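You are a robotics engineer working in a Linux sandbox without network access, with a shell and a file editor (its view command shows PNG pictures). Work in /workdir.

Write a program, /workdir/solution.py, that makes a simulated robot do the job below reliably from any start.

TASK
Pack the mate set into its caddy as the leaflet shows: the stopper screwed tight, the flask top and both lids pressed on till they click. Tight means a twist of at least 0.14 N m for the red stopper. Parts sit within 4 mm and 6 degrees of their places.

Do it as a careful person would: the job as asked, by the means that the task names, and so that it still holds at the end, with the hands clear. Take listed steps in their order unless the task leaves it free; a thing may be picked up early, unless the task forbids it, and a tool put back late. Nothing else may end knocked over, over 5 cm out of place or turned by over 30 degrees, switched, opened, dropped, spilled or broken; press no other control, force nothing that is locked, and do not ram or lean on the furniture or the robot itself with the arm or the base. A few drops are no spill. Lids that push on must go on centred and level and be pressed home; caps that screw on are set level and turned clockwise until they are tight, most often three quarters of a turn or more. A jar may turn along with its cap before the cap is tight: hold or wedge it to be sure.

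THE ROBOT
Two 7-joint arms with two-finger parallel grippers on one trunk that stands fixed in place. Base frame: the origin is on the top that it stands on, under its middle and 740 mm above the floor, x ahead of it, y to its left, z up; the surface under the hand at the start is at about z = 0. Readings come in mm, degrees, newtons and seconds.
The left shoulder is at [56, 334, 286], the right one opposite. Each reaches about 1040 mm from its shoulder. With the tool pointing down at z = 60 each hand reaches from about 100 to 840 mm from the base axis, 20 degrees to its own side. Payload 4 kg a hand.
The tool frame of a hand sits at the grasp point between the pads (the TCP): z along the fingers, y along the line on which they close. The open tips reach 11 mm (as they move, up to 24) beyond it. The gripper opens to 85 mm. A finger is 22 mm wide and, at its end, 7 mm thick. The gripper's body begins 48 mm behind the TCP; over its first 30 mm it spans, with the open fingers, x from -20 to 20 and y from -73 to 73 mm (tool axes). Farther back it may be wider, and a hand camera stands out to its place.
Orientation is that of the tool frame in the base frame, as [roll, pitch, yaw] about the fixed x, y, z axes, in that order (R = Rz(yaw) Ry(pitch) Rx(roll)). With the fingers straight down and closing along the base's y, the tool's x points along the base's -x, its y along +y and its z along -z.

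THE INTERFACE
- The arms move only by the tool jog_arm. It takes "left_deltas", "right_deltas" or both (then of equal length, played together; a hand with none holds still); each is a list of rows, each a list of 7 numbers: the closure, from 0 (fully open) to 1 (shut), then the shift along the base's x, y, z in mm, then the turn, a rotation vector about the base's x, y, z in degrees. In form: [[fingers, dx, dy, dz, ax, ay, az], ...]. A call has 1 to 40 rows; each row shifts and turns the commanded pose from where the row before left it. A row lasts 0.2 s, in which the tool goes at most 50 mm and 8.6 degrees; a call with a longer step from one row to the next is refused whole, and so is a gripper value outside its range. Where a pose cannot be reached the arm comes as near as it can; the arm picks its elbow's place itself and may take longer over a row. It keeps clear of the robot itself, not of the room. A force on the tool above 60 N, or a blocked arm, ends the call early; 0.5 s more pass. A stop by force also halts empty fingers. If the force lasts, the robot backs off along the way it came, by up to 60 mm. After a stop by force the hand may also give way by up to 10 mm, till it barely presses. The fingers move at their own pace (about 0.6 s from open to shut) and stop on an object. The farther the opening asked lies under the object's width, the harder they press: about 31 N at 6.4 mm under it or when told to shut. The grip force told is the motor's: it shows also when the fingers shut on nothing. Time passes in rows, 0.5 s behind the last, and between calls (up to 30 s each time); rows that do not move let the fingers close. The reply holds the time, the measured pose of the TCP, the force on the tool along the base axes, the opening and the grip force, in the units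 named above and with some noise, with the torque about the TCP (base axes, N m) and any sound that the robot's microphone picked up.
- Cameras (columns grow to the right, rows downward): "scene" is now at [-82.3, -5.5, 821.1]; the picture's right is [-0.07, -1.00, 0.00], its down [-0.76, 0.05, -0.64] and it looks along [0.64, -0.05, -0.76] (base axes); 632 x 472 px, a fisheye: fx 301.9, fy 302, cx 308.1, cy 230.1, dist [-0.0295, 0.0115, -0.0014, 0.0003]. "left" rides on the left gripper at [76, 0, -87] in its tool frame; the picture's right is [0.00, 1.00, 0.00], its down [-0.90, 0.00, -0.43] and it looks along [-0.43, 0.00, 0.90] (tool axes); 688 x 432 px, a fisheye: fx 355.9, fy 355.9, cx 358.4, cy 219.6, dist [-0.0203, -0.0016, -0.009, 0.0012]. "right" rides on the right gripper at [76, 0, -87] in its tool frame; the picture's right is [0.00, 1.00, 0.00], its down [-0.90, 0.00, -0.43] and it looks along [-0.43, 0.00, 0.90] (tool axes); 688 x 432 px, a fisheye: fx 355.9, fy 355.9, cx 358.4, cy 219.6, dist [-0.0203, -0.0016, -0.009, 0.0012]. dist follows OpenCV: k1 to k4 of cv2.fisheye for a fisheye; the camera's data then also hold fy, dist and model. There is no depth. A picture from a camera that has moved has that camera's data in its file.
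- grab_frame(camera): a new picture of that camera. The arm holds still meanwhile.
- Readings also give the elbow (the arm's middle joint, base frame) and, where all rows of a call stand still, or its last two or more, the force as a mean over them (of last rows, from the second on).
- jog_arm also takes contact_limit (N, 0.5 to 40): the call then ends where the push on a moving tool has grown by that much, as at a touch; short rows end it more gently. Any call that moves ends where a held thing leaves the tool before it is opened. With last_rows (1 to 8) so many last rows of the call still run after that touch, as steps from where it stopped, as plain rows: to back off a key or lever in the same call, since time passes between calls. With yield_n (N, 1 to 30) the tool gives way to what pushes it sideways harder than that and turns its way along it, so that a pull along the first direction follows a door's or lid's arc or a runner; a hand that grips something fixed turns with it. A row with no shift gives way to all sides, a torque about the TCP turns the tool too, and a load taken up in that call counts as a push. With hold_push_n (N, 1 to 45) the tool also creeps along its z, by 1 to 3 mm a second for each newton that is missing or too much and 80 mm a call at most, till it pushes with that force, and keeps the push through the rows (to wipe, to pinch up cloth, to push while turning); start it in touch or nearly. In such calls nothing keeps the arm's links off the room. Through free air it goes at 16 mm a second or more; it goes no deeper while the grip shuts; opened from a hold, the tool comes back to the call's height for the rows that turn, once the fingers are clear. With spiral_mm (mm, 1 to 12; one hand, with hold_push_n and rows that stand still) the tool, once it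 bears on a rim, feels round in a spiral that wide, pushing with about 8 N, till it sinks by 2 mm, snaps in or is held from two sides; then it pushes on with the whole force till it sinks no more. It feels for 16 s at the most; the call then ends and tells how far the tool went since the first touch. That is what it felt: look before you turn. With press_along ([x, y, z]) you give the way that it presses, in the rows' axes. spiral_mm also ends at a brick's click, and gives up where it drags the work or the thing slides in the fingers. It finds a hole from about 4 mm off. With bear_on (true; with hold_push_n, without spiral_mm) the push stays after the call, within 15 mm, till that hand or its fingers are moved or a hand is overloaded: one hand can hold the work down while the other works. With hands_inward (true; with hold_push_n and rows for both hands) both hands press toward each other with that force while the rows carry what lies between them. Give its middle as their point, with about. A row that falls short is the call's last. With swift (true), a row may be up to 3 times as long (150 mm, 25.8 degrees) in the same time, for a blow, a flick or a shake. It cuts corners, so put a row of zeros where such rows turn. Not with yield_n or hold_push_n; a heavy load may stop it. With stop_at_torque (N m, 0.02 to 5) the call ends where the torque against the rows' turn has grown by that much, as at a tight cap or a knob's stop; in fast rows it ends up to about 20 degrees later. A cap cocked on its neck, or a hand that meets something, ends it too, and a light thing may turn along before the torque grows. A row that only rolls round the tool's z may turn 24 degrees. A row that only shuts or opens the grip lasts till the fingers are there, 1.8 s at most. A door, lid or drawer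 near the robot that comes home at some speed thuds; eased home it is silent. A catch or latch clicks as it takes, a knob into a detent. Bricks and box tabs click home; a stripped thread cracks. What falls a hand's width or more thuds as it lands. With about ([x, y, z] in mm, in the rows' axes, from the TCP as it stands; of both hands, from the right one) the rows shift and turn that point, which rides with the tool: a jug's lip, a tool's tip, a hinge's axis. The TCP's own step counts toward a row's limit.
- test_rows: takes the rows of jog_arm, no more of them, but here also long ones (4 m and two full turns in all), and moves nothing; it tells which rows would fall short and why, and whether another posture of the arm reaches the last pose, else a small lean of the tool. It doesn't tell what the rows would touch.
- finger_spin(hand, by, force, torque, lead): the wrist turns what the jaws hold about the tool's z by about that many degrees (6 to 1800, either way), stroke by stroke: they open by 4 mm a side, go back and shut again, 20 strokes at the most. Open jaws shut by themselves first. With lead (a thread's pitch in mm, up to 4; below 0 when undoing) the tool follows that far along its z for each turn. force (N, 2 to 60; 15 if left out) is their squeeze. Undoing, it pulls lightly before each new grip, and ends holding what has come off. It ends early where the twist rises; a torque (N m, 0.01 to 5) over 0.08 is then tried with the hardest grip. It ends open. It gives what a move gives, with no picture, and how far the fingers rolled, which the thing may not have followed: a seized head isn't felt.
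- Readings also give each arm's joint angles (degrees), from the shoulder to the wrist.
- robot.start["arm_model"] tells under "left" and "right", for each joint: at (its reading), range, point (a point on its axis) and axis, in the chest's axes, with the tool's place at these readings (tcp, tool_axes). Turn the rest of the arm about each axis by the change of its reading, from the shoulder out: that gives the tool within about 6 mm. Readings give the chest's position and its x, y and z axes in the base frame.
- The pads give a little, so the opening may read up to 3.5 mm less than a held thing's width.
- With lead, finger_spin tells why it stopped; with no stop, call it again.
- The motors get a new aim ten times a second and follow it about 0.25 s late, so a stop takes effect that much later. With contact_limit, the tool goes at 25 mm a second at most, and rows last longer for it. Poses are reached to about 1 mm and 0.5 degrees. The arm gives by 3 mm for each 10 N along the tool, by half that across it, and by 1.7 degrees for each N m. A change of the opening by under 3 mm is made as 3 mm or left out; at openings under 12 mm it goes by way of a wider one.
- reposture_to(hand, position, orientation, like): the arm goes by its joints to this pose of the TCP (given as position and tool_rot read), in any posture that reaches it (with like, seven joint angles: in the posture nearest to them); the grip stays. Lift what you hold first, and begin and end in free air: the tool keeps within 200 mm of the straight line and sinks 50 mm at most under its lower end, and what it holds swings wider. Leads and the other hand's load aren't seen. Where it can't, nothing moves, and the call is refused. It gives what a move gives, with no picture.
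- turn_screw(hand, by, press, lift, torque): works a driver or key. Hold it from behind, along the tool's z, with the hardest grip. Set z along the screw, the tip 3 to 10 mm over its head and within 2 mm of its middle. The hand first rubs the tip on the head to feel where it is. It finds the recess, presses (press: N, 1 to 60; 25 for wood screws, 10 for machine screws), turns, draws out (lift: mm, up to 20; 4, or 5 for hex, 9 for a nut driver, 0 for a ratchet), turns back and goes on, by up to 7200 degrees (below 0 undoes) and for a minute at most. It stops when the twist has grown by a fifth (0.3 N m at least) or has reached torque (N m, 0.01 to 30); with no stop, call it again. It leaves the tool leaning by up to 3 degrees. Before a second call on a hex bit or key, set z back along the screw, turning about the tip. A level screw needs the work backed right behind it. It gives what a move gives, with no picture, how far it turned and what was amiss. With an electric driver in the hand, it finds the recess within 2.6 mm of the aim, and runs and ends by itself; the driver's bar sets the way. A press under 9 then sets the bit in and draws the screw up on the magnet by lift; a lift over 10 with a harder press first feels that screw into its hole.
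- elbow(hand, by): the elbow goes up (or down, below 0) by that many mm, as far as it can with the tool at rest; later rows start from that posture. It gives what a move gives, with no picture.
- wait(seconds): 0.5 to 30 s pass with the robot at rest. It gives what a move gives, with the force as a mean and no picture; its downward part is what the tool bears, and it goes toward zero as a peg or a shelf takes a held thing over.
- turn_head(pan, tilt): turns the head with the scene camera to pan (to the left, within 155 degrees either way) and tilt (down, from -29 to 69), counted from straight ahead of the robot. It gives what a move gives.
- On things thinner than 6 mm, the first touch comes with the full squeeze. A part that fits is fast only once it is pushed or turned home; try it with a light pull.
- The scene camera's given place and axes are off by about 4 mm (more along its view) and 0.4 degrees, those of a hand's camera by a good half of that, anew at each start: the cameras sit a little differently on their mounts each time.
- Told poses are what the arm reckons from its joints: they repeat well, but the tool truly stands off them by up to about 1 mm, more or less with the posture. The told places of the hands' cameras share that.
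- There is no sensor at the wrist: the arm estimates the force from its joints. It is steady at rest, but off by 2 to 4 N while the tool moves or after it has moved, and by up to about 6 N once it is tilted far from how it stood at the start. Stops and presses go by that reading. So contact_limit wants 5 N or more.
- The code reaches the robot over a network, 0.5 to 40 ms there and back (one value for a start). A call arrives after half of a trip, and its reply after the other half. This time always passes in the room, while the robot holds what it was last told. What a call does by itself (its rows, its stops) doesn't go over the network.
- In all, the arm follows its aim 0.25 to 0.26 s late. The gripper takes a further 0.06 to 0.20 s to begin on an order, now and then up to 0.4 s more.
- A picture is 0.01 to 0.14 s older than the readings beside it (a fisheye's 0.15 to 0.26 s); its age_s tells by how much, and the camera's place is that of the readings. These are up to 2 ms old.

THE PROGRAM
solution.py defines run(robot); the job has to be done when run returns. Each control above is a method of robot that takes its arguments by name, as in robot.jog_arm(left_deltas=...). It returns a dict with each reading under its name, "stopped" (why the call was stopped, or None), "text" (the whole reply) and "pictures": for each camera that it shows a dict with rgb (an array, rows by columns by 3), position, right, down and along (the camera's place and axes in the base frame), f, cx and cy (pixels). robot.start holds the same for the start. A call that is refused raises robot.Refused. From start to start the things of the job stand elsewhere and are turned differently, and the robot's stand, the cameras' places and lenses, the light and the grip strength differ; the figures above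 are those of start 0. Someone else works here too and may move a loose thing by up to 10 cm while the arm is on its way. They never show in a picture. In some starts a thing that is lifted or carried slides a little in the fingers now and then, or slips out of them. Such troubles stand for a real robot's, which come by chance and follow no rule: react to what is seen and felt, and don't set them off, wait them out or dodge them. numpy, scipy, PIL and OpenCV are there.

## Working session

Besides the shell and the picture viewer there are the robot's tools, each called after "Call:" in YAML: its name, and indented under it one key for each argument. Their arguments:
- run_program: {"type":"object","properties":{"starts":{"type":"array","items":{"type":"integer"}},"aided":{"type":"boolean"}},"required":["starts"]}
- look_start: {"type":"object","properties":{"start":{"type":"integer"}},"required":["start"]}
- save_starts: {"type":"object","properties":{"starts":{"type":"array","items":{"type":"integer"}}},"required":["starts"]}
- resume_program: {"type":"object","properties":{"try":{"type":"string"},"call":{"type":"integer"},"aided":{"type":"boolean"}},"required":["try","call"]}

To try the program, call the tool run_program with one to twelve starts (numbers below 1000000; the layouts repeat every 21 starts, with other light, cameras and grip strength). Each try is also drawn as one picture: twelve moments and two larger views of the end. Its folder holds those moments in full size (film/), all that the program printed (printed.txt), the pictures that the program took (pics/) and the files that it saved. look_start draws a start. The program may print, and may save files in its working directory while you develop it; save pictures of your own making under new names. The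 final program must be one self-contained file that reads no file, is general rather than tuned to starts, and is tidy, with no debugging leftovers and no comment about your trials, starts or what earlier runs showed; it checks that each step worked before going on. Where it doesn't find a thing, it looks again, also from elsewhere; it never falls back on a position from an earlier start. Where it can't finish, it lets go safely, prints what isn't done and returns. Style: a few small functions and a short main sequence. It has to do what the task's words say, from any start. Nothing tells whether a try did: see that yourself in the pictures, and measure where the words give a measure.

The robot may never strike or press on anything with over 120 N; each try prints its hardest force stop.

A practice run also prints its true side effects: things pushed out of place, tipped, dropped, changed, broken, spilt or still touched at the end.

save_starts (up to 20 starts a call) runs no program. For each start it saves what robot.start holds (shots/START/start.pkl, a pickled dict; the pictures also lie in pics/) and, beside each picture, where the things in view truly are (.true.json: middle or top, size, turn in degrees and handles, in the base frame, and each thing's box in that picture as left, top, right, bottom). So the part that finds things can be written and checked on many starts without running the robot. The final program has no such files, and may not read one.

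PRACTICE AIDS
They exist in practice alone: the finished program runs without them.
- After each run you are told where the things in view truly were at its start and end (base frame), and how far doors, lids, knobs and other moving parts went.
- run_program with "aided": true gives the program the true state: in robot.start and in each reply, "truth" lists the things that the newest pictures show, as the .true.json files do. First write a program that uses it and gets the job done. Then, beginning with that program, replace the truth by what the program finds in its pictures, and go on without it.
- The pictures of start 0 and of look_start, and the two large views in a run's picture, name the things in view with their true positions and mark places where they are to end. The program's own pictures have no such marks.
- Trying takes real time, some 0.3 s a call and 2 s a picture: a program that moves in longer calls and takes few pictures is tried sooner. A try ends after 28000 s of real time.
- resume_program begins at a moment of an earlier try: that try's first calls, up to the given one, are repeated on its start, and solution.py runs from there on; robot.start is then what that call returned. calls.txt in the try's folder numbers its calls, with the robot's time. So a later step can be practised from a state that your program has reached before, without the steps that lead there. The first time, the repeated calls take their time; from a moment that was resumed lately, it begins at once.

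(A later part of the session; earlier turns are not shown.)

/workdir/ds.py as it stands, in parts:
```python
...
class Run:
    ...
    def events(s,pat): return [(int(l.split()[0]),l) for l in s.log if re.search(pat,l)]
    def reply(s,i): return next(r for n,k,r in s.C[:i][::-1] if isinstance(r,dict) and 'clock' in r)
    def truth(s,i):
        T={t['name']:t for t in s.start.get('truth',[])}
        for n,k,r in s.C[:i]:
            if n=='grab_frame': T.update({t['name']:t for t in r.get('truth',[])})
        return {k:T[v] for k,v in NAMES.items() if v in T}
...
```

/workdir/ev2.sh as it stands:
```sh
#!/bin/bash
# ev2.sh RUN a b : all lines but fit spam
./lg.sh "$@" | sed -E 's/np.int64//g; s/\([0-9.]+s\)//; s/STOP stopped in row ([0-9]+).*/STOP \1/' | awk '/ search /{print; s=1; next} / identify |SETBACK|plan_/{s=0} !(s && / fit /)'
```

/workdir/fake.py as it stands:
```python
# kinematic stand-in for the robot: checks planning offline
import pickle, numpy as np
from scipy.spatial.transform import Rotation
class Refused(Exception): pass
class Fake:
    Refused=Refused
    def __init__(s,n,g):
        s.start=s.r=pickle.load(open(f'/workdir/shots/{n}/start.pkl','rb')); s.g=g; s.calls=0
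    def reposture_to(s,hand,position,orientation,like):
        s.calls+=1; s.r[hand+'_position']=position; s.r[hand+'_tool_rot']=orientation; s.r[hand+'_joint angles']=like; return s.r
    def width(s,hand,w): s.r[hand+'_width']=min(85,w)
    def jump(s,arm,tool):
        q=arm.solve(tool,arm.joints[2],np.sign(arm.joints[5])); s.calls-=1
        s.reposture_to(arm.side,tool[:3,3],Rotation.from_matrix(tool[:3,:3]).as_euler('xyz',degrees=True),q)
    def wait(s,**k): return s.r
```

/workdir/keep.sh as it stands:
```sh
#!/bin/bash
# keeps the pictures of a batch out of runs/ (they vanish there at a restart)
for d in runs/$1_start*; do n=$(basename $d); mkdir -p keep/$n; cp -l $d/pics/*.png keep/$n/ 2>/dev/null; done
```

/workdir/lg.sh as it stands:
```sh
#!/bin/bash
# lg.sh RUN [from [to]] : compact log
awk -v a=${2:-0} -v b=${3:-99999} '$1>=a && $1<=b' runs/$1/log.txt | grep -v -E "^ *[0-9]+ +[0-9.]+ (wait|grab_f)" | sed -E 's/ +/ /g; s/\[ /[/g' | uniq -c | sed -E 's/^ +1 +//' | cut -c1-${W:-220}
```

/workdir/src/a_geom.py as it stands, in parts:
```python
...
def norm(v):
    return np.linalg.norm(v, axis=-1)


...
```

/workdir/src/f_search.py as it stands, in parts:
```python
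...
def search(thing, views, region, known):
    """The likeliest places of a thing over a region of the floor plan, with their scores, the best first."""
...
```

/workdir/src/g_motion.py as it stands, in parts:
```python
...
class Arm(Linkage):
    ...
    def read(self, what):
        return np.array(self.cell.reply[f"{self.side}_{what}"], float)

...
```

Call:
run_program:
  starts: [138,139,140,141,142,143,144,145,147,148,149,150]
  aided: true

```text
start 138: the program ran to its end; ended at 1406 s after 723 calls; force stops 0; side effects: none; picture: runs/036_start138/film.png
truly, at the start (base frame, mm): mate caddy middle [503.0, 98.0, 23.0], turned -71.0 degrees; blue flask middle [624.0, -242.0, 91.0], turned -50.0 degrees; green yerba tin middle [275.0, 197.0, 58.0], turned -50.0 degrees; white sugar tin middle [296.0, 339.0, 51.0], turned -60.0 degrees; small gourd middle [531.0, -212.0, 47.0], turned 130.0 degrees; metal straw middle [187.0, 159.0, 92.0], turned 135.0 degrees; straw brush middle [149.0, 201.0, 83.0], turned 135.0 degrees; red stopper middle [631.0, -21.0, 18.0], turned -148.0 degrees; flask top middle [727.0, -87.0, 35.0], turned 84.0 degrees; green tin lid middle [369.0, 260.0, 20.0], turned -75.0 degrees; white tin lid middle [211.0, 82.0, 19.0], turned 61.0 degrees; mate set leaflet middle [262.0, -194.0, 133.0], turned 131.0 degrees; tin board middle [226.0, 240.0, 19.0], turned 135.0 degrees
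truly, at the end (base frame, mm): mate caddy middle [503.0, 98.0, 23.0], turned -71.0 degrees; blue flask middle [475.0, 204.0, 95.0], turned -11.0 degrees; green yerba tin middle [502.0, 137.0, 62.0], turned -115.0 degrees; white sugar tin middle [529.0, 75.0, 55.0], turned -63.0 degrees; small gourd middle [541.0, 4.0, 51.0], turned 158.0 degrees; metal straw middle [465.0, 87.0, 96.0], turned 120.0 degrees; straw brush middle [485.0, 31.0, 87.0], turned 15.0 degrees; flask top middle [475.0, 204.0, 179.0], turned 113.0 degrees; green tin lid middle [502.0, 137.0, 116.0], turned 15.0 degrees; white tin lid middle [529.0, 75.0, 101.0], turned 113.0 degrees
drops {'brush': 'seat', 'straw': 'way', 'green lid': 'way'}
Setback: the green lid slipped out of the fingers
Setback: the green lid has shifted in the fingers
Setback: the green lid has shifted in the fingers
Setback: the green lid has shifted in the fingers
Setback: the straw slipped out of the fingers
Setback: the brush slipped out of the fingers
Setback: the brush doesn't seem to sit right
The mate set is packed.
clock 1406 real 2385 cpu 225 calls 723 pics 137 MB 247

start 139: the program ran to its end; ended at 1292 s after 664 calls; force stops 0; side effects: mt stopper on the floor; picture: runs/036_start139/film.png
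truly, at the start (base frame, mm): mate caddy middle [563.0, 74.0, 23.0], turned -46.0 degrees; blue flask middle [253.0, -96.0, 91.0], turned -178.0 degrees; green yerba tin middle [597.0, 341.0, 58.0], turned 136.0 degrees; white sugar tin middle [757.0, 322.0, 51.0], turned -109.0 degrees; small gourd middle [293.0, 62.0, 47.0], turned 21.0 degrees; metal straw middle [654.0, 379.0, 92.0], turned 45.0 degrees; straw brush middle [696.0, 417.0, 83.0], turned 45.0 degrees; red stopper middle [351.0, -59.0, 23.0], turned -63.0 degrees; flask top middle [411.0, -148.0, 35.0], turned -122.0 degrees; green tin lid middle [855.0, 355.0, 22.0], turned 6.0 degrees; white tin lid middle [747.0, 205.0, 22.0], turned 14.0 degrees; flask board middle [311.0, -85.0, 4.0], turned 45.0 degrees; mate set leaflet middle [413.0, 416.0, 133.0], turned 51.0 degrees
truly, at the end (base frame, mm): mate caddy middle [563.0, 74.0, 23.0], turned -46.0 degrees; blue flask middle [494.0, 157.0, 95.0], turned 64.0 degrees; green yerba tin middle [547.0, 107.0, 62.0], turned 75.0 degrees; white sugar tin middle [597.0, 63.0, 55.0], turned -110.0 degrees; small gourd middle [639.0, 6.0, 51.0], turned 43.0 degrees; metal straw middle [534.0, 49.0, 96.0], turned 12.0 degrees; straw brush middle [579.0, 6.0, 87.0], turned 16.0 degrees; red stopper middle [792.0, -1010.0, -722.0], turned 123.0 degrees; flask top middle [494.0, 157.0, 179.0], turned -86.0 degrees; green tin lid middle [547.0, 107.0, 116.0], turned 49.0 degrees; white tin lid middle [597.0, 63.0, 101.0], turned 4.0 degrees; mate set leaflet middle [410.0, 420.0, 133.0], turned 50.0 degrees
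drops {'flask': 'seat', 'white tin': 'way', 'stopper': 'way'}
Setback: the flask slipped out of the fingers
Setback: the stopper slipped out of the fingers
Setback: no grasp brings the stopper to its place
Setback: the stopper isn't where it was
Setback: the stopper isn't where it was
Setback: the stopper isn't where it was
SKIPPED stopper
Setback: the white tin slipped out of the fingers
The mate set is packed.
clock 1292 real 2177 cpu 280 calls 664 pics 133 MB 258

start 140: the program ran to its end; ended at 1173 s after 607 calls; force stops 0; side effects: none; picture: runs/036_start140/film.png
truly, at the start (base frame, mm): mate caddy middle [534.0, 291.0, 23.0], turned 180.0 degrees; blue flask middle [399.0, -94.0, 91.0], turned 0.0 degrees; green yerba tin middle [436.0, 432.0, 50.0], turned -56.0 degrees; white sugar tin middle [428.0, 698.0, 51.0], turned -176.0 degrees; small gourd middle [447.0, 90.0, 47.0], turned 29.0 degrees; metal straw middle [445.0, 580.0, 92.0], turned 90.0 degrees; straw brush middle [448.0, 637.0, 83.0], turned 90.0 degrees; red stopper middle [601.0, -50.0, 23.0], turned -153.0 degrees; flask top middle [497.0, -65.0, 35.0], turned 27.0 degrees; green tin lid middle [626.0, 718.0, 20.0], turned 148.0 degrees; white tin lid middle [583.0, 515.0, 22.0], turned 33.0 degrees; tin board middle [530.0, 610.0, 19.0], turned 90.0 degrees; flask board middle [495.0, 8.0, 4.0], turned 95.0 degrees; mate set leaflet middle [253.0, 354.0, 133.0], turned 90.0 degrees; sky-blue t-shirt middle [384.0, -273.0, 32.0], its own corners (two of the hem, then the upper outer ends) [[380.0, -194.0, 1.0], [388.0, -266.0, 1.0], [286.0, -322.0, 1.0], [461.0, -218.0, 1.0]], the middle of its top edge [362.0, -357.0, 5.0], 20% lying open
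truly, at the end (base frame, mm): mate caddy middle [534.0, 291.0, 23.0], turned -180.0 degrees; blue flask middle [643.0, 283.0, 95.0], turned 118.0 degrees; green yerba tin middle [571.0, 280.0, 62.0], turned 39.0 degrees; white sugar tin middle [505.0, 276.0, 55.0], turned 135.0 degrees; small gourd middle [433.0, 286.0, 51.0], turned 170.0 degrees; metal straw middle [536.0, 330.0, 96.0], turned 50.0 degrees; straw brush middle [476.0, 329.0, 87.0], turned 25.0 degrees; flask top middle [643.0, 283.0, 179.0], turned 63.0 degrees; green tin lid middle [571.0, 280.0, 116.0], turned 106.0 degrees; white tin lid middle [505.0, 276.0, 101.0], turned 2.0 degrees; mate set leaflet middle [253.0, 354.0, 133.0], turned 90.0 degrees
drops {'brush': 'way', 'gourd': 'way', 'flask': 'way'}
Setback: the flask slipped out of the fingers
Setback: the green lid slipped out of the fingers
Setback: the gourd slipped out of the fingers
Setback: the brush slipped out of the fingers
The mate set is packed.
clock 1173 real 1959 cpu 150 calls 607 pics 114 MB 225

start 141: the program ran to its end; ended at 1916 s after 928 calls; force stops 0; side effects: mt top on the floor; picture: runs/036_start141/film.png
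truly, at the start (base frame, mm): mate caddy middle [444.0, -36.0, 23.0], turned -157.0 degrees; blue flask middle [212.0, -320.0, 29.0], turned 86.0 degrees; green yerba tin middle [434.0, 296.0, 58.0], turned 128.0 degrees; white sugar tin middle [602.0, 274.0, 22.0], turned -91.0 degrees; small gourd middle [396.0, -346.0, 47.0], turned -111.0 degrees; metal straw middle [331.0, 297.0, 92.0], turned 92.0 degrees; straw brush middle [332.0, 354.0, 83.0], turned 92.0 degrees; red stopper middle [281.0, -214.0, 17.0], turned 105.0 degrees; flask top middle [557.0, -386.0, 31.0], turned 130.0 degrees; green tin lid middle [557.0, 415.0, 18.0], turned 103.0 degrees; white tin lid middle [515.0, 274.0, 22.0], turned -4.0 degrees; flask board middle [426.0, -297.0, 4.0], turned 88.0 degrees; tin board middle [415.0, 330.0, 19.0], turned 92.0 degrees; mate set leaflet middle [163.0, -12.0, 133.0], turned 90.0 degrees
truly, at the end (base frame, mm): mate caddy middle [444.0, -37.0, 23.0], turned -157.0 degrees; blue flask middle [546.0, 0.0, 95.0], turned 138.0 degrees; green yerba tin middle [482.0, -34.0, 62.0], turned 48.0 degrees; white sugar tin middle [423.0, -63.0, 55.0], turned -148.0 degrees; small gourd middle [353.0, -83.0, 51.0], turned -45.0 degrees; metal straw middle [430.0, -2.0, 96.0], turned 47.0 degrees; straw brush middle [375.0, -26.0, 87.0], turned 45.0 degrees; red stopper middle [546.0, 0.0, 179.0], turned 39.0 degrees; green tin lid middle [482.0, -34.0, 116.0], turned 46.0 degrees; white tin lid middle [423.0, -63.0, 101.0], turned -121.0 degrees; sky-blue t-shirt middle [284.0, -573.0, 32.0], its own corners (two of the hem, then the upper outer ends) [[280.0, -494.0, 1.0], [288.0, -566.0, 1.0], [186.0, -622.0, 1.0], [361.0, -518.0, 1.0]], the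 middle of its top edge [262.0, -657.0, 5.0], 20% lying open
drops {'straw': 'way', 'green tin': 'seat', 'white lid': 'way'}
Setback: the stopper doesn't go in
Setback: the flask top slipped out of the fingers
Setback: the flask top isn't where it was
Setback: the flask top isn't where it was
Setback: the flask top isn't where it was
SKIPPED flask top
Setback: the green tin has slid in the fingers
Setback: the green tin slipped out of the fingers
Setback: the white lid slipped out of the fingers
Setback: the straw slipped out of the fingers
Setback: the brush doesn't seem to sit right
The mate set is packed.
clock 1916 real 2971 cpu 378 calls 928 pics 180 MB 274

start 142: the program ran to its end; ended at 669 s after 285 calls; force stops 0; side effects: none; picture: runs/036_start142/film.png
truly, at the start (base frame, mm): mate caddy middle [496.0, 79.0, 23.0], turned -41.0 degrees; blue flask middle [194.0, -95.0, 91.0], turned 151.0 degrees; green yerba tin middle [643.0, 240.0, 50.0], turned -81.0 degrees; white sugar tin middle [722.0, 504.0, 43.0], turned 78.0 degrees; small gourd middle [359.0, -50.0, 47.0], turned 6.0 degrees; metal straw middle [675.0, 384.0, 92.0], turned 40.0 degrees; straw brush middle [720.0, 419.0, 83.0], turned 40.0 degrees; red stopper middle [418.0, -127.0, 23.0], turned -171.0 degrees; flask top middle [238.0, 18.0, 33.0], turned 49.0 degrees; green tin lid middle [817.0, 313.0, 22.0], turned 19.0 degrees; white tin lid middle [737.0, 205.0, 22.0], turned 106.0 degrees; mate set leaflet middle [402.0, 402.0, 133.0], turned 47.0 degrees; flask board middle [318.0, -107.0, 4.0], turned 63.0 degrees; tin board middle [753.0, 338.0, 19.0], turned 40.0 degrees
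truly, at the end (base frame, mm): mate caddy middle [496.0, 80.0, 23.0], turned -41.0 degrees; blue flask middle [419.0, 157.0, 95.0], turned -159.0 degrees; green yerba tin middle [643.0, 240.0, 50.0], turned -81.0 degrees; white sugar tin middle [722.0, 504.0, 43.0], turned 78.0 degrees; small gourd middle [359.0, -50.0, 47.0], turned 6.0 degrees; metal straw middle [675.0, 384.0, 92.0], turned 40.0 degrees; straw brush middle [720.0, 419.0, 83.0], turned 40.0 degrees; red stopper middle [484.0, 111.0, 30.0], turned 137.0 degrees; flask top middle [238.0, 18.0, 33.0], turned 49.0 degrees; green tin lid middle [817.0, 313.0, 22.0], turned 19.0 degrees; white tin lid middle [737.0, 205.0, 22.0], turned 106.0 degrees; mate set leaflet middle [402.0, 402.0, 133.0], turned 47.0 degrees
drops {'flask top': 'seat', 'flask': 'seat', 'stopper': 'seat'}
Setback: the flask slipped out of the fingers
Setback: the stopper slipped out of the fingers
Setback: the stopper isn't where it was
Setback: no grasp brings the stopper to its place
Setback: no grasp brings the stopper to its place
Setback: no grasp brings the stopper to its place
Setback: no grasp brings the stopper to its place
Setback: no grasp brings the stopper to its place
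Setback: the stopper isn't where it was
Not done: stopper, flask top, white tin, green tin, green lid, white lid, gourd, straw, brush
clock 669 real 1123 cpu 171 calls 285 pics 57 MB 222

start 143: the program ran to its end; ended at 1459 s after 722 calls; force stops 0; side effects: none; picture: runs/036_start143/film.png
truly, at the start (base frame, mm): mate caddy middle [495.0, 185.0, 23.0], turned -106.0 degrees; blue flask middle [920.0, 143.0, 91.0], turned -80.0 degrees; green yerba tin middle [315.0, 160.0, 58.0], turned -159.0 degrees; white sugar tin middle [341.0, 47.0, 43.0], turned -57.0 degrees; small gourd middle [758.0, 198.0, 47.0], turned 6.0 degrees; metal straw middle [258.0, 108.0, 92.0], turned 174.0 degrees; straw brush middle [201.0, 117.0, 83.0], turned 173.0 degrees; red stopper middle [778.0, 284.0, 23.0], turned 140.0 degrees; flask top middle [948.0, 52.0, 31.0], turned 106.0 degrees; green tin lid middle [137.0, 140.0, 22.0], turned -27.0 degrees; white tin lid middle [296.0, 270.0, 22.0], turned 174.0 degrees; mate set leaflet middle [540.0, -99.0, 133.0], turned -180.0 degrees; tin board middle [237.0, 196.0, 19.0], turned 174.0 degrees
truly, at the end (base frame, mm): mate caddy middle [495.0, 185.0, 23.0], turned -106.0 degrees; blue flask middle [534.0, 286.0, 95.0], turned -138.0 degrees; green yerba tin middle [518.0, 216.0, 62.0], turned 69.0 degrees; white sugar tin middle [503.0, 152.0, 55.0], turned -43.0 degrees; small gourd middle [473.0, 85.0, 51.0], turned -12.0 degrees; metal straw middle [591.0, 164.0, 34.0], turned 24.0 degrees; straw brush middle [444.0, 137.0, 87.0], turned 160.0 degrees; flask top middle [534.0, 286.0, 179.0], turned 174.0 degrees; green tin lid middle [518.0, 216.0, 116.0], turned -45.0 degrees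; white tin lid middle [503.0, 152.0, 101.0], turned 166.0 degrees
drops {'white lid': 'seat', 'gourd': 'seat', 'straw': 'seat'}
Setback: the white lid slipped out of the fingers
Setback: the gourd slipped out of the fingers
Setback: the straw slipped out of the fingers
Setback: the straw isn't where it was
Setback: the straw isn't where it was
Setback: the straw isn't where it was
SKIPPED straw
Setback: the brush doesn't seem to sit right
Setback: the brush doesn't seem to sit right
The mate set is packed.
clock 1460 real 2436 cpu 275 calls 722 pics 142 MB 272

start 144: the program ran to its end; ended at 1496 s after 741 calls; force stops 0; side effects: none; picture: runs/036_start144/film.png
truly, at the start (base frame, mm): mate caddy middle [572.0, 124.0, 23.0], turned 49.0 degrees; blue flask middle [316.0, 32.0, 91.0], turned -110.0 degrees; green yerba tin middle [614.0, 335.0, 58.0], turned -46.0 degrees; white sugar tin middle [792.0, 392.0, 51.0], turned 102.0 degrees; small gourd middle [428.0, -61.0, 47.0], turned 116.0 degrees; metal straw middle [654.0, 378.0, 92.0], turned 45.0 degrees; straw brush middle [696.0, 417.0, 83.0], turned 45.0 degrees; red stopper middle [410.0, -203.0, 18.0], turned -141.0 degrees; flask top middle [333.0, -102.0, 35.0], turned -57.0 degrees; green tin lid middle [883.0, 352.0, 20.0], turned 22.0 degrees; white tin lid middle [779.0, 257.0, 22.0], turned 48.0 degrees; mate set leaflet middle [405.0, 385.0, 133.0], turned 52.0 degrees; flask board middle [317.0, -72.0, 4.0], turned 39.0 degrees; tin board middle [735.0, 339.0, 19.0], turned 45.0 degrees
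truly, at the end (base frame, mm): mate caddy middle [572.0, 124.0, 23.0], turned 49.0 degrees; blue flask middle [496.0, 47.0, 95.0], turned -127.0 degrees; green yerba tin middle [540.0, 104.0, 62.0], turned 160.0 degrees; white sugar tin middle [581.0, 156.0, 55.0], turned 20.0 degrees; small gourd middle [631.0, -162.0, -708.0], turned -55.0 degrees; metal straw middle [600.0, 97.0, 96.0], turned 19.0 degrees; straw brush middle [640.0, 143.0, 87.0], turned 23.0 degrees; flask top middle [496.0, 47.0, 179.0], turned -36.0 degrees; green tin lid middle [540.0, 104.0, 116.0], turned -96.0 degrees; white tin lid middle [581.0, 156.0, 101.0], turned 26.0 degrees; mate set leaflet middle [404.0, 385.0, 133.0], turned 52.0 degrees
drops {'white lid': 'way', 'green tin': 'way', 'gourd': 'way'}
Setback: the green tin slipped out of the fingers
Setback: the white lid slipped out of the fingers
Setback: the gourd slipped out of the fingers
Setback: the gourd isn't where it was
Setback: the gourd isn't where it was
Setback: the gourd isn't where it was
SKIPPED gourd
The mate set is packed.
clock 1496 real 2438 cpu 222 calls 741 pics 143 MB 259

start 145: the program ran to its end; ended at 1873 s after 854 calls; force stops 0; side effects: none; picture: runs/036_start145/film.png
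truly, at the start (base frame, mm): mate caddy middle [533.0, 193.0, 23.0], turned 72.0 degrees; blue flask middle [868.0, -53.0, 29.0], turned 1.0 degrees; green yerba tin middle [379.0, 279.0, 50.0], turned -71.0 degrees; white sugar tin middle [158.0, 144.0, 51.0], turned -111.0 degrees; small gourd middle [718.0, 75.0, 43.0], turned 74.0 degrees; metal straw middle [266.0, 80.0, 92.0], turned -176.0 degrees; straw brush middle [209.0, 79.0, 83.0], turned -176.0 degrees; red stopper middle [917.0, 340.0, 18.0], turned 170.0 degrees; flask top middle [766.0, 286.0, 35.0], turned -134.0 degrees; green tin lid middle [166.0, 287.0, 20.0], turned -46.0 degrees; white tin lid middle [254.0, 232.0, 22.0], turned 26.0 degrees; mate set leaflet middle [477.0, -106.0, 133.0], turned 176.0 degrees; tin board middle [231.0, 163.0, 19.0], turned -176.0 degrees
truly, at the end (base frame, mm): mate caddy middle [533.0, 193.0, 23.0], turned 72.0 degrees; blue flask middle [492.0, 93.0, 95.0], turned -52.0 degrees; green yerba tin middle [510.0, 161.0, 62.0], turned -53.0 degrees; white sugar tin middle [528.0, 227.0, 55.0], turned -64.0 degrees; small gourd middle [560.0, 292.0, 51.0], turned 102.0 degrees; metal straw middle [364.0, 119.0, 6.0], turned -16.0 degrees; straw brush middle [213.0, 84.0, 83.0], turned -176.0 degrees; flask top middle [492.0, 93.0, 179.0], turned 154.0 degrees; green tin lid middle [510.0, 161.0, 116.0], turned 51.0 degrees; white tin lid middle [528.0, 227.0, 101.0], turned 38.0 degrees
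drops {'white tin': 'seat', 'straw': 'way', 'flask top': 'way'}
Setback: the flask top slipped out of the fingers
Setback: the white tin slipped out of the fingers
Setback: the straw slipped out of the fingers
Setback: the straw isn't where it was
Setback: the hand met something on its way to the straw
Setback: the hand met something on its way to the straw
Setback: the hand met something on its way to the straw
Setback: the hand met something on its way to the straw
Setback: the straw isn't where it was
Setback: the hand met something on its way to the straw
Not done: straw, brush
clock 1873 real 2847 cpu 378 calls 854 pics 152 MB 267

start 147: the program ran to its end; ended at 1304 s after 650 calls; force stops 0; side effects: none; picture: runs/036_start147/film.png
truly, at the start (base frame, mm): mate caddy middle [537.0, 64.0, 23.0], turned -70.0 degrees; blue flask middle [185.0, -81.0, 91.0], turned -81.0 degrees; green yerba tin middle [733.0, 331.0, 58.0], turned 45.0 degrees; white sugar tin middle [824.0, 487.0, 22.0], turned -47.0 degrees; small gourd middle [350.0, -20.0, 47.0], turned -38.0 degrees; metal straw middle [654.0, 379.0, 92.0], turned 45.0 degrees; straw brush middle [696.0, 417.0, 83.0], turned 45.0 degrees; red stopper middle [394.0, -230.0, 18.0], turned 47.0 degrees; flask top middle [414.0, -82.0, 35.0], turned -56.0 degrees; green tin lid middle [863.0, 338.0, 22.0], turned 170.0 degrees; white tin lid middle [663.0, 174.0, 14.0], turned 131.0 degrees; mate set leaflet middle [341.0, 342.0, 133.0], turned 54.0 degrees; flask board middle [316.0, -90.0, 4.0], turned 42.0 degrees; tin board middle [735.0, 340.0, 19.0], turned 45.0 degrees
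truly, at the end (base frame, mm): mate caddy middle [537.0, 64.0, 23.0], turned -70.0 degrees; blue flask middle [506.0, 168.0, 95.0], turned -23.0 degrees; green yerba tin middle [537.0, 102.0, 62.0], turned 69.0 degrees; white sugar tin middle [563.0, 41.0, 55.0], turned 6.0 degrees; small gourd middle [579.0, -30.0, 51.0], turned -30.0 degrees; metal straw middle [501.0, 54.0, 96.0], turned 3.0 degrees; straw brush middle [522.0, -1.0, 87.0], turned 4.0 degrees; flask top middle [506.0, 168.0, 179.0], turned -14.0 degrees; green tin lid middle [537.0, 102.0, 116.0], turned -155.0 degrees; white tin lid middle [563.0, 41.0, 101.0], turned 112.0 degrees; mate set leaflet middle [341.0, 342.0, 133.0], turned 54.0 degrees
drops {'flask top': 'seat', 'gourd': 'seat', 'green tin': 'seat'}
Setback: the flask top slipped out of the fingers
Setback: the green tin slipped out of the fingers
Setback: the gourd slipped out of the fingers
Setback: the brush doesn't seem to sit right
The mate set is packed.
clock 1304 real 2202 cpu 212 calls 650 pics 116 MB 228

start 148: the program ran to its end; ended at 1280 s after 572 calls; force stops 0; side effects: none; picture: runs/036_start148/film.png
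truly, at the start (base frame, mm): mate caddy middle [538.0, -187.0, 23.0], turned -49.0 degrees; blue flask middle [298.0, -574.0, 29.0], turned -82.0 degrees; green yerba tin middle [506.0, 31.0, 58.0], turned 174.0 degrees; white sugar tin middle [503.0, 148.0, 51.0], turned -95.0 degrees; small gourd middle [482.0, -429.0, 47.0], turned 38.0 degrees; metal straw middle [445.0, 91.0, 92.0], turned 87.0 degrees; straw brush middle [451.0, 148.0, 83.0], turned 86.0 degrees; red stopper middle [667.0, -559.0, 18.0], turned -69.0 degrees; flask top middle [559.0, -539.0, 35.0], turned -147.0 degrees; green tin lid middle [654.0, 202.0, 19.0], turned -10.0 degrees; white tin lid middle [599.0, 29.0, 22.0], turned -30.0 degrees; flask board middle [527.0, -508.0, 4.0], turned 94.0 degrees; tin board middle [531.0, 116.0, 19.0], turned 87.0 degrees; mate set leaflet middle [263.0, -223.0, 133.0], turned 88.0 degrees; sky-blue t-shirt middle [384.0, -773.0, 32.0], its own corners (two of the hem, then the upper outer ends) [[380.0, -694.0, 1.0], [388.0, -766.0, 1.0], [286.0, -822.0, 1.0], [461.0, -718.0, 1.0]], the middle of its top edge [362.0, -857.0, 5.0], 20% lying open
truly, at the end (base frame, mm): mate caddy middle [538.0, -188.0, 23.0], turned -49.0 degrees; blue flask middle [473.0, -101.0, 95.0], turned 31.0 degrees; green yerba tin middle [524.0, -153.0, 62.0], turned 155.0 degrees; white sugar tin middle [570.0, -200.0, 55.0], turned -122.0 degrees; small gourd middle [487.0, -394.0, 44.0], turned 32.0 degrees; metal straw middle [445.0, 91.0, 92.0], turned 87.0 degrees; straw brush middle [451.0, 148.0, 83.0], turned 86.0 degrees; flask top middle [473.0, -101.0, 179.0], turned -84.0 degrees; green tin lid middle [524.0, -153.0, 116.0], turned -99.0 degrees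; white tin lid middle [593.0, -268.0, 27.0], turned 55.0 degrees; sky-blue t-shirt middle [384.0, -773.0, 32.0], its own corners (two of the hem, then the upper outer ends) [[380.0, -694.0, 1.0], [388.0, -766.0, 1.0], [286.0, -822.0, 1.0], [461.0, -718.0, 1.0]], the middle of its top edge [362.0, -857.0, 5.0], 20% lying open
drops {'white lid': 'seat', 'green tin': 'seat', 'flask': 'way'}
Setback: the flask slipped out of the fingers
Setback: the green tin slipped out of the fingers
Setback: the white lid slipped out of the fingers
Setback: the white lid isn't where it was
Setback: no grasp brings the white lid to its place
Setback: no grasp brings the white lid to its place
Setback: no grasp brings the white lid to its place
Setback: no grasp brings the white lid to its place
Setback: no grasp brings the white lid to its place
Setback: no grasp brings the white lid to its place
Not done: white lid, gourd, straw, brush
clock 1280 real 2166 cpu 268 calls 572 pics 111 MB 263

start 149: the program ran to its end; ended at 1224 s after 590 calls; force stops 0; side effects: none; picture: runs/036_start149/film.png
truly, at the start (base frame, mm): mate caddy middle [520.0, 239.0, 23.0], turned -40.0 degrees; blue flask middle [812.0, 180.0, 91.0], turned -145.0 degrees; green yerba tin middle [287.0, 183.0, 58.0], turned 175.0 degrees; white sugar tin middle [76.0, 186.0, 22.0], turned -93.0 degrees; small gourd middle [652.0, 74.0, 31.0], turned 117.0 degrees; metal straw middle [259.0, 105.0, 92.0], turned 175.0 degrees; straw brush middle [202.0, 113.0, 83.0], turned 175.0 degrees; red stopper middle [741.0, 252.0, 23.0], turned 97.0 degrees; flask top middle [952.0, 285.0, 31.0], turned 159.0 degrees; green tin lid middle [241.0, 271.0, 22.0], turned 139.0 degrees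; white tin lid middle [323.0, 267.0, 22.0], turned -102.0 degrees; mate set leaflet middle [413.0, -86.0, 133.0], turned 171.0 degrees; tin board middle [237.0, 192.0, 19.0], turned 175.0 degrees
truly, at the end (base frame, mm): mate caddy middle [520.0, 239.0, 23.0], turned -40.0 degrees; blue flask middle [443.0, 314.0, 95.0], turned 109.0 degrees; green yerba tin middle [501.0, 271.0, 62.0], turned 108.0 degrees; white sugar tin middle [554.0, 232.0, 55.0], turned 106.0 degrees; small gourd middle [602.0, 177.0, 51.0], turned 125.0 degrees; metal straw middle [494.0, 211.0, 96.0], turned -150.0 degrees; straw brush middle [539.0, 173.0, 87.0], turned 174.0 degrees; flask top middle [443.0, 314.0, 179.0], turned 102.0 degrees; green tin lid middle [501.0, 271.0, 116.0], turned 55.0 degrees; white tin lid middle [554.0, 232.0, 101.0], turned -93.0 degrees
drops {'flask top': 'seat', 'stopper': 'seat', 'flask': 'seat'}
Setback: the flask slipped out of the fingers
Setback: the stopper slipped out of the fingers
Setback: the flask top slipped out of the fingers
The mate set is packed.
clock 1224 real 2080 cpu 179 calls 590 pics 107 MB 237

start 150: the program ran to its end; ended at 1354 s after 539 calls; force stops 0; side effects: mt sugar on the floor; picture: runs/036_start150/film.png
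truly, at the start (base frame, mm): mate caddy middle [594.0, -208.0, 23.0], turned -103.0 degrees; blue flask middle [617.0, -435.0, 91.0], turned 120.0 degrees; green yerba tin middle [425.0, -68.0, 50.0], turned -6.0 degrees; white sugar tin middle [516.0, 283.0, 22.0], turned -6.0 degrees; small gourd middle [393.0, -416.0, 44.0], turned -101.0 degrees; metal straw middle [445.0, 80.0, 92.0], turned 90.0 degrees; straw brush middle [448.0, 137.0, 83.0], turned 90.0 degrees; red stopper middle [568.0, -538.0, 23.0], turned 94.0 degrees; flask top middle [663.0, -576.0, 31.0], turned 134.0 degrees; green tin lid middle [632.0, 222.0, 19.0], turned 100.0 degrees; white tin lid middle [509.0, 41.0, 22.0], turned 179.0 degrees; flask board middle [530.0, -490.0, 4.0], turned 90.0 degrees; mate set leaflet middle [248.0, -215.0, 133.0], turned 89.0 degrees; tin board middle [530.0, 110.0, 19.0], turned 90.0 degrees; sky-blue t-shirt middle [384.0, -773.0, 32.0], its own corners (two of the hem, then the upper outer ends) [[380.0, -694.0, 1.0], [388.0, -766.0, 1.0], [286.0, -822.0, 1.0], [461.0, -718.0, 1.0]], the middle of its top edge [362.0, -857.0, 5.0], 20% lying open
truly, at the end (base frame, mm): mate caddy middle [594.0, -209.0, 23.0], turned -104.0 degrees; blue flask middle [628.0, -105.0, 95.0], turned -15.0 degrees; green yerba tin middle [505.0, -222.0, 26.0], turned -16.0 degrees; white sugar tin middle [274.0, 475.0, -718.0], turned -173.0 degrees; small gourd middle [393.0, -416.0, 44.0], turned -101.0 degrees; metal straw middle [445.0, 79.0, 92.0], turned 90.0 degrees; straw brush middle [448.0, 136.0, 83.0], turned 90.0 degrees; flask top middle [628.0, -105.0, 179.0], turned 160.0 degrees; green tin lid middle [632.0, 222.0, 19.0], turned 100.0 degrees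; white tin lid middle [508.0, 46.0, 22.0], turned 175.0 degrees; sky-blue t-shirt middle [384.0, -773.0, 32.0], its own corners (two of the hem, then the upper outer ends) [[380.0, -694.0, 1.0], [388.0, -766.0, 1.0], [286.0, -822.0, 1.0], [461.0, -718.0, 1.0]], the middle of its top edge [362.0, -857.0, 5.0], 20% lying open
truly, parts that move: brown carton back top flap turns from 90 (shut) to 0 (open) degrees: 0 at the start, 0 to 0 on the way, 0 at the end; brown carton front top flap turns from 90 (shut) to 0 (open) degrees: 0 at the start, 0 to 0 on the way, 0 at the end; brown carton left top flap turns from 90 (shut) to 0 (open) degrees: 0 at the start, 0 to 0 on the way, 0 at the end
drops {'flask': 'way', 'green lid': 'seat', 'green tin': 'way'}
Setback: the flask slipped out of the fingers
Setback: the flask top isn't where it was
Setback: the white tin slipped out of the fingers
Setback: the white tin isn't where it was
Setback: the white tin isn't where it was
Setback: the white tin isn't where it was
SKIPPED white tin
Setback: no grasp brings the green tin to its place
Setback: no grasp brings the green tin to its place
Setback: no grasp brings the green tin to its place
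Setback: no grasp brings the green tin to its place
Setback: no grasp brings the green tin to its place
Setback: no grasp brings the green tin to its place
Setback: no grasp brings the green tin to its place
Setback: no grasp brings the green tin to its place
Not done: green tin, green lid, white lid, gourd, straw, brush
clock 1354 real 2328 cpu 373 calls 539 pics 110 MB 262
```

```bash
cd /workdir; ./keep.sh 036; cat t_drops.py; for r in 036_start141 036_start150 035_start132 035_start134; do n=$(grep -n "slipped out" runs/$r/log.txt | while IFS=: read a b; do if ! sed -n "$((a-6)),${a}p" runs/$r/log.txt | grep -q DROPPING; then echo $b | cut -d' ' -f1; fi; done | head -1); echo "== $r $n"; W=180 ./ev2.sh $r $((n-14)) $((n+1)); done
```

```text
exec(open('bench.py').read())
for name in sorted(os.listdir('keep')):
    R=Run(name)
    for i,l in R.events(r'SETBACK'):
        m=re.search(r'the (.*) slipped',l)
        if not m: continue
        part=m[1]; j=next((j for j,l in R.events(rf'plan_move {part}') if j>i),None)
        st=[l for l in R.log if re.match(rf' *{i} +[\d.]+ (jog|rep)',l)]
        if not st: st=[l for l in R.log if re.match(rf' *{i-1} +[\d.]+ (jog|rep)',l)]
        side='left' if ' l p' in st[0] else 'right'
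        a=R.truth(i)[part]; b=R.truth(j or 9999)[part]; cad=R.truth(i)['caddy']
        print(name[4:],i,part,st[0].split()[3][-30:],'hand',np.round(R.reply(i)[side+'_position']),'was',a['centre'],'now',b['centre'],'t',b['tilt'],'d caddy',round(norm(np.array(b['centre'])-cad['centre'])))
== 036_start141 251
237 581.5 repost _travel>travel>_hop>hop r p[549.8 -380.2 127.5] F[0.2 -1. 1.3] w85.1 q[-4 34 1 95 2 49 -42]
240 586.6 repost _travel>travel>_hop>hop r p[550.8 -378.8 126.6] F[0.8 -0.5 -0.1] w85.1 q[-5 35 0 94 3 50 25]
241 590.7 repost _travel>travel>_hop>hop r p[553. -378.6 127. ] F[0.2 0.9 0. ] w85.1 q[-4 36 0 92 3 52 92]
243 591.7 search flask top v2 [0.56, 0.43, 0.37, 0.35] [556.6 -386.4 31.4] T11 err[-0.4 -0.4 0.4] t10 
243 591.7 identify flask top [557. -385.9 30.9] T10 err[-0. 0.1 -0.1] t10 share 0.86 like 0.57 
243 591.7 plan_move flask top right (0, 0) h40 cost 0.5 
244 595.4 jog_ar move>pick>reach_for>fingers r p[553. -378.6 127. ] F[0.2 0.8 0.1] w76.3
245 597.0 repost _travel>travel>_hop>hop r p[572.4 -390. 118. ] F[-0.4 0.5 0.7] w76.3 q[-7 45 1 75 -2 70 88]
247 598.0 fit flask top v3 share 0.79 [557. -385.8 30.8] T10 err[-0. 0.2 -0.2] t10 
248 599.3 jog_ar move>pick>reach_for>slide r p[567.9 -389.1 93.2] F[0.7 0.3 1.5] w76.3
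249 602.0 jog_ar move>pick>reach_for>slide r p[559.3 -386.2 44.3] F[0.5 0.1 0.3] w76.3
250 603.5 jog_ar move>pick>reach_for>fingers r p[559.4 -386.2 44.3] F[0.7 -0.5 0.2] w57.6
251 605.6 jog_ar pack>move>pick>slide r p[558.9 -386.2 94.4] F[-0.1 0.1 0.1] w0.0 STOP 6
251 605.6 SETBACK the flask top slipped out of the fingers
252 607.0 jog_ar recover>find_again>find_again>fingers l p[226.1 615.4 372.7] F[-0.1 -0.4 -1.2] w85.1 HEARD thud
== 036_start150 316
302 670.9 search white tin v2 [0.65, 0.56, 0.39, 0.38] [516.9 283.5 23.6] T90 err[0.9 0.5 1.6] t90 
302 670.9 identify white tin [516.9 282.7 22.5] T90 err[0.9 -0.3 0.5] t90 share 0.77 like 0.66 
302 670.9 plan_move white tin left (50, 180) h73 cost 2.9 
303 675.6 jog_ar move>pick>reach_for>fingers l p[514.7 286.8 134. ] F[1.2 -0.7 -0.7] w62.0
304 679.2 repost _travel>travel>_hop>hop l p[506.7 308.1 113.5] F[1.1 0.6 1.2] w62.0 q[-3 34 1 99 -12 52 -21]
305 682.6 repost _travel>travel>_hop>hop l p[503.6 324.1 100.7] F[1.9 0.9 -0.6] w62.0 q[-10 39 1 96 -21 57 35]
306 686.2 repost _travel>travel>_hop>hop l p[508.8 339.9 94. ] F[2. 1.2 0. ] w62.0 q[-18 44 1 93 -30 63 90]
307 689.6 repost _travel>travel>_hop>hop l p[521.1 360. 95. ] F[2.1 2. 0.1] w62.0 q[-26 48 -1 90 -36 68 145]
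309 690.6 fit white tin v3 share 0.78 [516.9 283.2 22.1] T91 err[0.9 0.2 0.1] t90 
310 691.9 jog_ar move>pick>reach_for>slide l p[520.8 346.5 72.5] F[2.5 2.3 1.1] w62.0
311 694.6 jog_ar move>pick>reach_for>slide l p[519.7 314.2 35.6] F[1.6 2.2 0.7] w62.0
312 696.3 jog_ar move>pick>reach_for>fingers l p[519.6 313.9 35.5] F[1.6 1.9 0.8] w43.7
313 698.0 jog_ar pack>move>pick>slide l p[519.3 313.8 85.7] F[2.1 2.6 -0.5] w43.7
315 699.0 measure_grip white tin share 0.81 grip [45.9 0.5 58.2] was [46.7 0. 57.8] tilted 0.7 [516.6 283.5 71.6] T91 err[-0.4 1.5 0.6] t90 
316 703.8 repost _travel>travel>_hop>hop l p[537.9 257.8 146.5] F[0.9 -0.3 0.8] w0.0 q[-2 41 -3 81 -13 71 131] STOP stopped (left hand): the held thing left the tool; the commanded
316 703.8 SETBACK the white tin slipped out of the fingers
317 705.5 jog_ar recover>find_again>find_again>fingers l p[537.2 260.7 144.2] F[1.5 0.3 0.7] w85.0
== 035_start132 232
220 511.3 repost _travel>travel>_hop>hop r p[665. -433.5 124.9] F[0.2 -1.8 -1.4] w84.8 q[-10 50 -1 64 0 66 32]
221 514.5 repost _travel>travel>_hop>hop r p[663.6 -429.2 125.7] F[-0.2 0.9 -2.2] w84.8 q[-9 48 -2 67 4 62 82]
223 515.5 search flask top v2 [0.58, 0.43, 0.42, 0.41] [666.3 -434. 31.4] T5 err[2.3 -0. -0.6] t12 
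223 515.5 identify flask top [663.7 -434.1 32.6] T12 err[-0.3 -0.1 0.6] t12 share 0.90 like 0.63 
223 515.5 plan_move flask top right (12, 0) h47 cost 1.0 
224 519.1 jog_ar move>pick>reach_for>fingers r p[663.6 -429.1 125.6] F[-0.2 0.9 -2.2] w76.0
225 521.9 repost _travel>travel>_hop>hop r p[664.7 -431.3 126.4] F[-0.2 0.9 -1.1] w76.0 q[-9 49 -1 64 2 66 42]
226 524.5 repost _travel>travel>_hop>hop r p[665.9 -431.5 128.2] F[-0.2 -2.7 -1.3] w76.0 q[-8 50 1 62 0 68 3]
228 525.5 fit flask top v3 share 0.89 [663.7 -434. 32.7] T12 err[-0.3 -0. 0.7] t12 
229 526.8 jog_ar move>pick>reach_for>slide r p[665.1 -433. 104.1] F[0. -1. -0.6] w76.0
230 529.6 jog_ar move>pick>reach_for>slide r p[665. -433.9 53. ] F[0.2 -0.7 1.7] w76.0
231 531.1 jog_ar move>pick>reach_for>fingers r p[665.1 -433.9 53.5] F[0.5 -0.8 1.8] w57.6
232 532.8 jog_ar pack>move>pick>slide r p[665.2 -433.8 104.1] F[-0.3 -1.3 -2.6] w13.1 STOP 6
232 532.8 SETBACK the flask top slipped out of the fingers
233 534.1 jog_ar recover>find_again>find_again>fingers l p[226.1 615.2 372.7] F[0.1 -1.9 -0.4] w85.1 HEARD thud, thud
== 035_start134 178
164 313.0 repost _travel>travel>_hop>hop l p[557.1 79.9 107.3] F[-0.6 0.9 -0.5] w85.2 q[27 46 0 75 0 62 -42]
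165 316.7 repost _travel>travel>_hop>hop l p[556.6 80.2 106.8] F[-1.1 0.1 0. ] w85.2 q[26 46 -1 75 2 62 17]
167 317.8 search stopper v2 [0.7, 0.47, 0.43, 0.36] [554.5 84.6 23.3] T7 err[-0.5 -1.4 0.3] t0 
167 317.8 identify stopper [554.8 85.6 21.8] T1 err[-0.2 -0.4 -1.2] t0 share 0.76 like 0.72 
167 317.8 plan_move stopper left (0, 0) h38 cost 2.2 
168 320.9 jog_ar move>pick>reach_for>fingers l p[556.6 80.1 106.9] F[-1. 0.1 0.1] w53.2
169 322.0 repost _travel>travel>_hop>hop l p[554. 84.8 120.4] F[-0.9 -0.3 -1.3] w53.2 q[26 42 -1 80 2 58 22]
171 323.1 fit stopper v3 share 0.74 [554.8 85.7 21.6] T1 err[-0.2 -0.3 -1.4] t0 
172 324.4 jog_ar move>pick>reach_for>slide l p[554.1 85.5 95.6] F[-0.5 1.5 -0.7] w53.2
173 327.1 jog_ar move>pick>reach_for>slide l p[554.3 85.4 45.2] F[-0.8 0.2 -0.8] w53.2
174 328.6 jog_ar move>pick>reach_for>fingers l p[555.1 85.3 45.1] F[-1.4 0.5 1. ] w35.6
175 330.4 jog_ar pack>move>pick>slide l p[555. 85.7 95.5] F[-0.6 -0.8 -0.5] w35.6
177 331.4 measure_grip stopper share 0.80 grip [-1.1 0.1 38.8] was [-0.4 0. 38. ] tilted 1.0 [554.2 86.8 70.9] T1 err[-0.8 0.8 -2.1] t0 
178 333.6 repost _travel>travel>_hop>hop l p[613.4 145.4 190.6] F[-1. 2.1 3.5] w0.0 q[18 42 -2 66 2 71 40] STOP stopped (left hand): the held thing left the tool; the commanded pos
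178 333.6 SETBACK the stopper slipped out of the fingers
179 335.4 jog_ar recover>find_again>find_again>fingers l p[610.6 141.9 187. ] F[0.3 0.2 0.9] w85.2 HEARD thud, thud
```

```bash
cd /workdir; cat > t_drops.py <<'E'
exec(open('bench.py').read())
for name in sorted(os.listdir('keep')):
    R=Run(name); D=[i for i,l in R.events('DROPPING')]
    for i,l in R.events(r'SETBACK'):
        m=re.search(r'the (.*) slipped',l)
        if not m or any(0<=i-d<6 for d in D): continue
        part=m[1]; j=next((j for j,l in R.events(rf'plan_move {part}') if j>i),None)
        st=[l for l in R.log if re.match(rf' *{i} +[\d.]+ (jog|rep)',l)]
        if not st: st=[l for l in R.log if re.match(rf' *{i-1} +[\d.]+ (jog|rep)',l)]
        side='left' if ' l p' in st[0] else 'right'
        a=R.truth(i)[part]; b=R.truth(j or 9999)[part]; h=np.array(R.reply(i)[side+'_position'])
        pm=[l for k,l in R.events(rf'plan_move {part}') if k<i][-1]; g=max(k for k,l in R.events('reach_for>fingers') if k<i)
        heard=[R.C[k][2].get('heard') for k in range(i-1,i+2) if isinstance(R.C[k][2],dict) and R.C[k][2].get('heard')]
        print(name[:3],name[9:],i,part,re.search(r'\(\d.*?\) h\d+',pm)[0],'t',a['tilt'],st[0].split()[3][-10:],f"dt {R.reply(i)['clock']-R.reply(g)['clock']:.0f}",'hand',h.round(),'went',round(norm((b['centre']-h)[:2])),'z',b['centre'][2],'t',b['tilt'],*heard)
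E
python3 t_drops.py; python3 - <<'E'
exec(open('/workdir/bench.py').read())
R=Run('036_start141')
for k in (250,251): print(R.C[k][2]['text'][:900]); print('--')
E
```

```text
020 4 343 green lid (0), np.int64(0)) h40 t 11 >go>travel dt 5 hand [511. 263. 164.] went 61 z 25.0 t 7
020 4 377 green lid (12), np.int64(180)) h44 t 7 e_up>slide dt 10 hand [402. -25. 191.] went 4 z 117.0 t 0
025 10 102 flask (88), np.int64(180)) h85 t 90 pick>slide dt 2 hand [912. -45.  82.] went 33 z 29.0 t 90
025 14 215 white tin (12), np.int64(180)) h69 t 0 pick>slide dt 2 hand [428. 694. 129.] went 8 z 51.0 t 0
025 18 336 green lid (37), np.int64(180)) h40 t 13 pick>slide dt 2 hand [875. 351.  97.] went 57 z 14.0 t 0
025 8 364 gourd (0), np.int64(0)) h83 t 0 pick>slide dt 1 hand [456.  72. 134.] went 2 z 47.0 t 0
026 10 293 green tin (25, 180) h70 t 0 travel>hop dt 6 hand [462. 251. 175.] went 142 z 26.0 t 90
026 10 411 white lid (0, 0) h42 t 0 pick>slide dt 1 hand [398.  74.  87.] went 8 z 14.0 t 0
026 31 147 stopper (37, 180) h37 t 0 travel>hop dt 5 hand [831. 188. 124.] went 33 z 23.0 t 0
026 36 99 flask (88, 180) h72 t 90 pick>slide dt 2 hand [ 224. -321.   85.] went 11 z 29.0 t 90
026 36 199 stopper (75, 180) h27 t 72 travel>hop dt 5 hand [ 339. -143.  193.] went 277 z 18.0 t 93
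026 40 506 brush (0, 0) h134 t 3 pick>slide dt 1 hand [211.  82. 193.] went 2 z 83.0 t 5
027 31 120 flask (50, 180) h95 t 90 travel>hop dt 6 hand [829. -79. 174.] went 183 z 29.0 t 90 thud
027 36 131 flask (88, 180) h98 t 93 pick>slide dt 3 hand [ 218. -349.   92.] went 90 z 29.0 t 90
027 44 270 green tin (12, 180) h93 t 0 pick>slide dt 2 hand [290. 179. 153.] went 7 z 58.0 t 0
027 44 339 green lid (37, 180) h40 t 2 travel>hop dt 5 hand [331. 256. 194.] went 1120 z -726.0 t 180 thud thud, thud
030 64 227 white tin (0, 0) h69 t 0 pick>slide dt 2 hand [504. 147. 130.] went 1 z 51.0 t 0
030 65 131 stopper (0, 0) h38 t 0 travel>hop dt 4 hand [736. 254. 116.] went 178 z 18.0 t 93
030 65 285 white tin (50, 180) h73 t 90 travel>hop dt 9 hand [ 79. 144. 168.] went 54 z 22.0 t 90 thud
031 76 320 green lid (25, 180) h43 t 1 travel>hop dt 6 hand [812. 287. 125.] went 26 z 22.0 t 0
031 90 101 flask (105, 180) h82 t 90 pick>slide dt 2 hand [ 684. -703.   88.] went 14 z 29.0 t 90
031 90 141 flask (125, 180) h79 t 90 travel>hop dt 10 hand [ 665. -661.  142.] went 42 z 29.0 t 90
031 90 359 green tin (25, 180) h70 t 1 e_up>slide dt 26 hand [ 638. -185.  249.] went 18 z 70.0 t 114
031 94 331 green lid (37, 180) h40 t 0 travel>hop dt 5 hand [222. 238. 119.] went 18 z 22.0 t 0
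031 94 437 white lid (0, 0) h42 t 0 travel>hop dt 5 hand [521.  97. 164.] went 8 z 14.0 t 0 thud
033 100 273 green tin (12, 180) h83 t 0 travel>hop dt 7 hand [576. 164. 234.] went 109 z 26.0 t 90 thud
033 100 453 green tin (75, 0) h48 t 90 pick>slide dt 3 hand [274. 131.  87.] went 37 z 26.0 t 90
033 100 639 green tin (62, 0) h84 t 90 travel>hop dt 8 hand [287.  97. 112.] went 13 z 26.0 t 90
033 103 433 gourd (0, 0) h83 t 12 travel>hop dt 6 hand [566. 287. 236.] went 15 z 59.0 t 50
033 105 555 brush (0, 0) h134 t 3 travel>hop dt 5 hand [641. 198. 311.] went 244 z -734.0 t 89 thud thud thud
033 99 112 flask (88, 180) h72 t 90 pick>slide dt 2 hand [ 223. -318.   88.] went 37 z 29.0 t 90
034 113 308 green tin (25, 180) h70 t 0 l>_hop>hop dt 6 hand [545. 416. 204.] went 71 z 45.0 t 61 thud
035 132 232 flask top (12, 0) h47 t 12 pick>slide dt 2 hand [ 665. -434.  104.] went 819 z -711.0 t 90 thud, thud
035 134 178 stopper (0, 0) h38 t 0 l>_hop>hop dt 5 hand [613. 145. 191.] went 83 z 73.0 t 0 thud thud, thud
035 134 396 white tin (62, 180) h69 t 90 l>_hop>hop dt 6 hand [543. 708. 108.] went 84 z 22.0 t 90
036 140 349 green lid (12, 0) h42 t 1 e_up>slide dt 12 hand [569. 280. 166.] went 1 z 117.0 t 0
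036 141 251 flask top (0, 0) h40 t 10 pick>slide dt 2 hand [ 559. -386.   94.] went 819 z -711.0 t 90 thud thud
036 150 316 white tin (50, 180) h73 t 90 l>_hop>hop dt 8 hand [538. 258. 146.] went 342 z -718.0 t 90 thud
clock: 605.6
left_position: [226.1, 615.4, 372.7]
left_tool_rot: [172.9, -7.1, 105.7]
left_wrist_force: [-0.1, -0.5, -1.2]
left_torque: [0.04, 0.12, 0.0]
left_width: 70.4
left_grasp_force: 0.1
left_joint angles: [-54.5, -5.2, 4.8, 100.1, 0.7, 75.0, -46.1]
left_elbow: [33.9, 303.0, 705.2]
right_position: [558.9, -386.2, 94.4]
right_tool_rot: [-169.8, -0.7, 78.5]
right_wrist_force: [-0.1, 0.1, 0.1]
right_torque: [0.18, 0.1, -0.18]
right_width: 0.0
right_grasp_force: 21.9
right_joint angles: [-7.4, 45.5, 0.1, 79.8, -1.6, 64.9, 86.9]
right_elbow: [356.8, -374.1, 581.0]
right joints allow a turn about the tool's z of: [300.0, -130.0]
chest position: [0.0, -0.1, 285.7]
chest axes: [[1.0, 0.0, 0.0], [0.0, 1.0, 0.0], [0.0, 0.0, 1.0]]
head pan, tilt: [-0.1, 58.0]
stopped in row 6 (right hand): the held thing left the tool; the commanded pose is now the measured one
--
clock: 607.0
left_position: [226.1, 615.4, 372.7]
left_tool_rot: [172.9, -7.1, 105.7]
left_wrist_force: [-0.1, -0.4, -1.2]
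left_mean force: [-0.12, -0.46, -1.21]
left_torque: [0.03, 0.11, 0.0]
left_width: 85.1
left_grasp_force: 0.1
left_joint angles: [-54.5, -5.2, 4.8, 100.2, 0.7, 75.0, -46.1]
left_elbow: [33.9, 303.0, 705.2]
right_position: [558.9, -386.2, 94.3]
right_tool_rot: [-169.8, -0.7, 78.5]
right_wrist_force: [-0.1, 0.0, 0.0]
right_mean force: [-0.09, 0.03, 0.07]
right_torque: [0.19, 0.09, -0.17]
right_width: 0.0
right_grasp_force: 22.1
right_joint angles: [-7.4, 45.5, 0.1, 79.8, -1.6, 64.9, 86.9]
right_elbow: [356.8, -374.1, 581.0]
left joints allow a turn about the tool's z of: [220.0, -130.0]
chest position: [0.0, -0.1, 285.7]
chest axes: [[1.0, 0.0, 0.0], [0.0, 1.0, 0.0], [0.0, 0.0, 1.0]]
head pan, tilt: [-0.1, 58.0]
heard: thud
--
```

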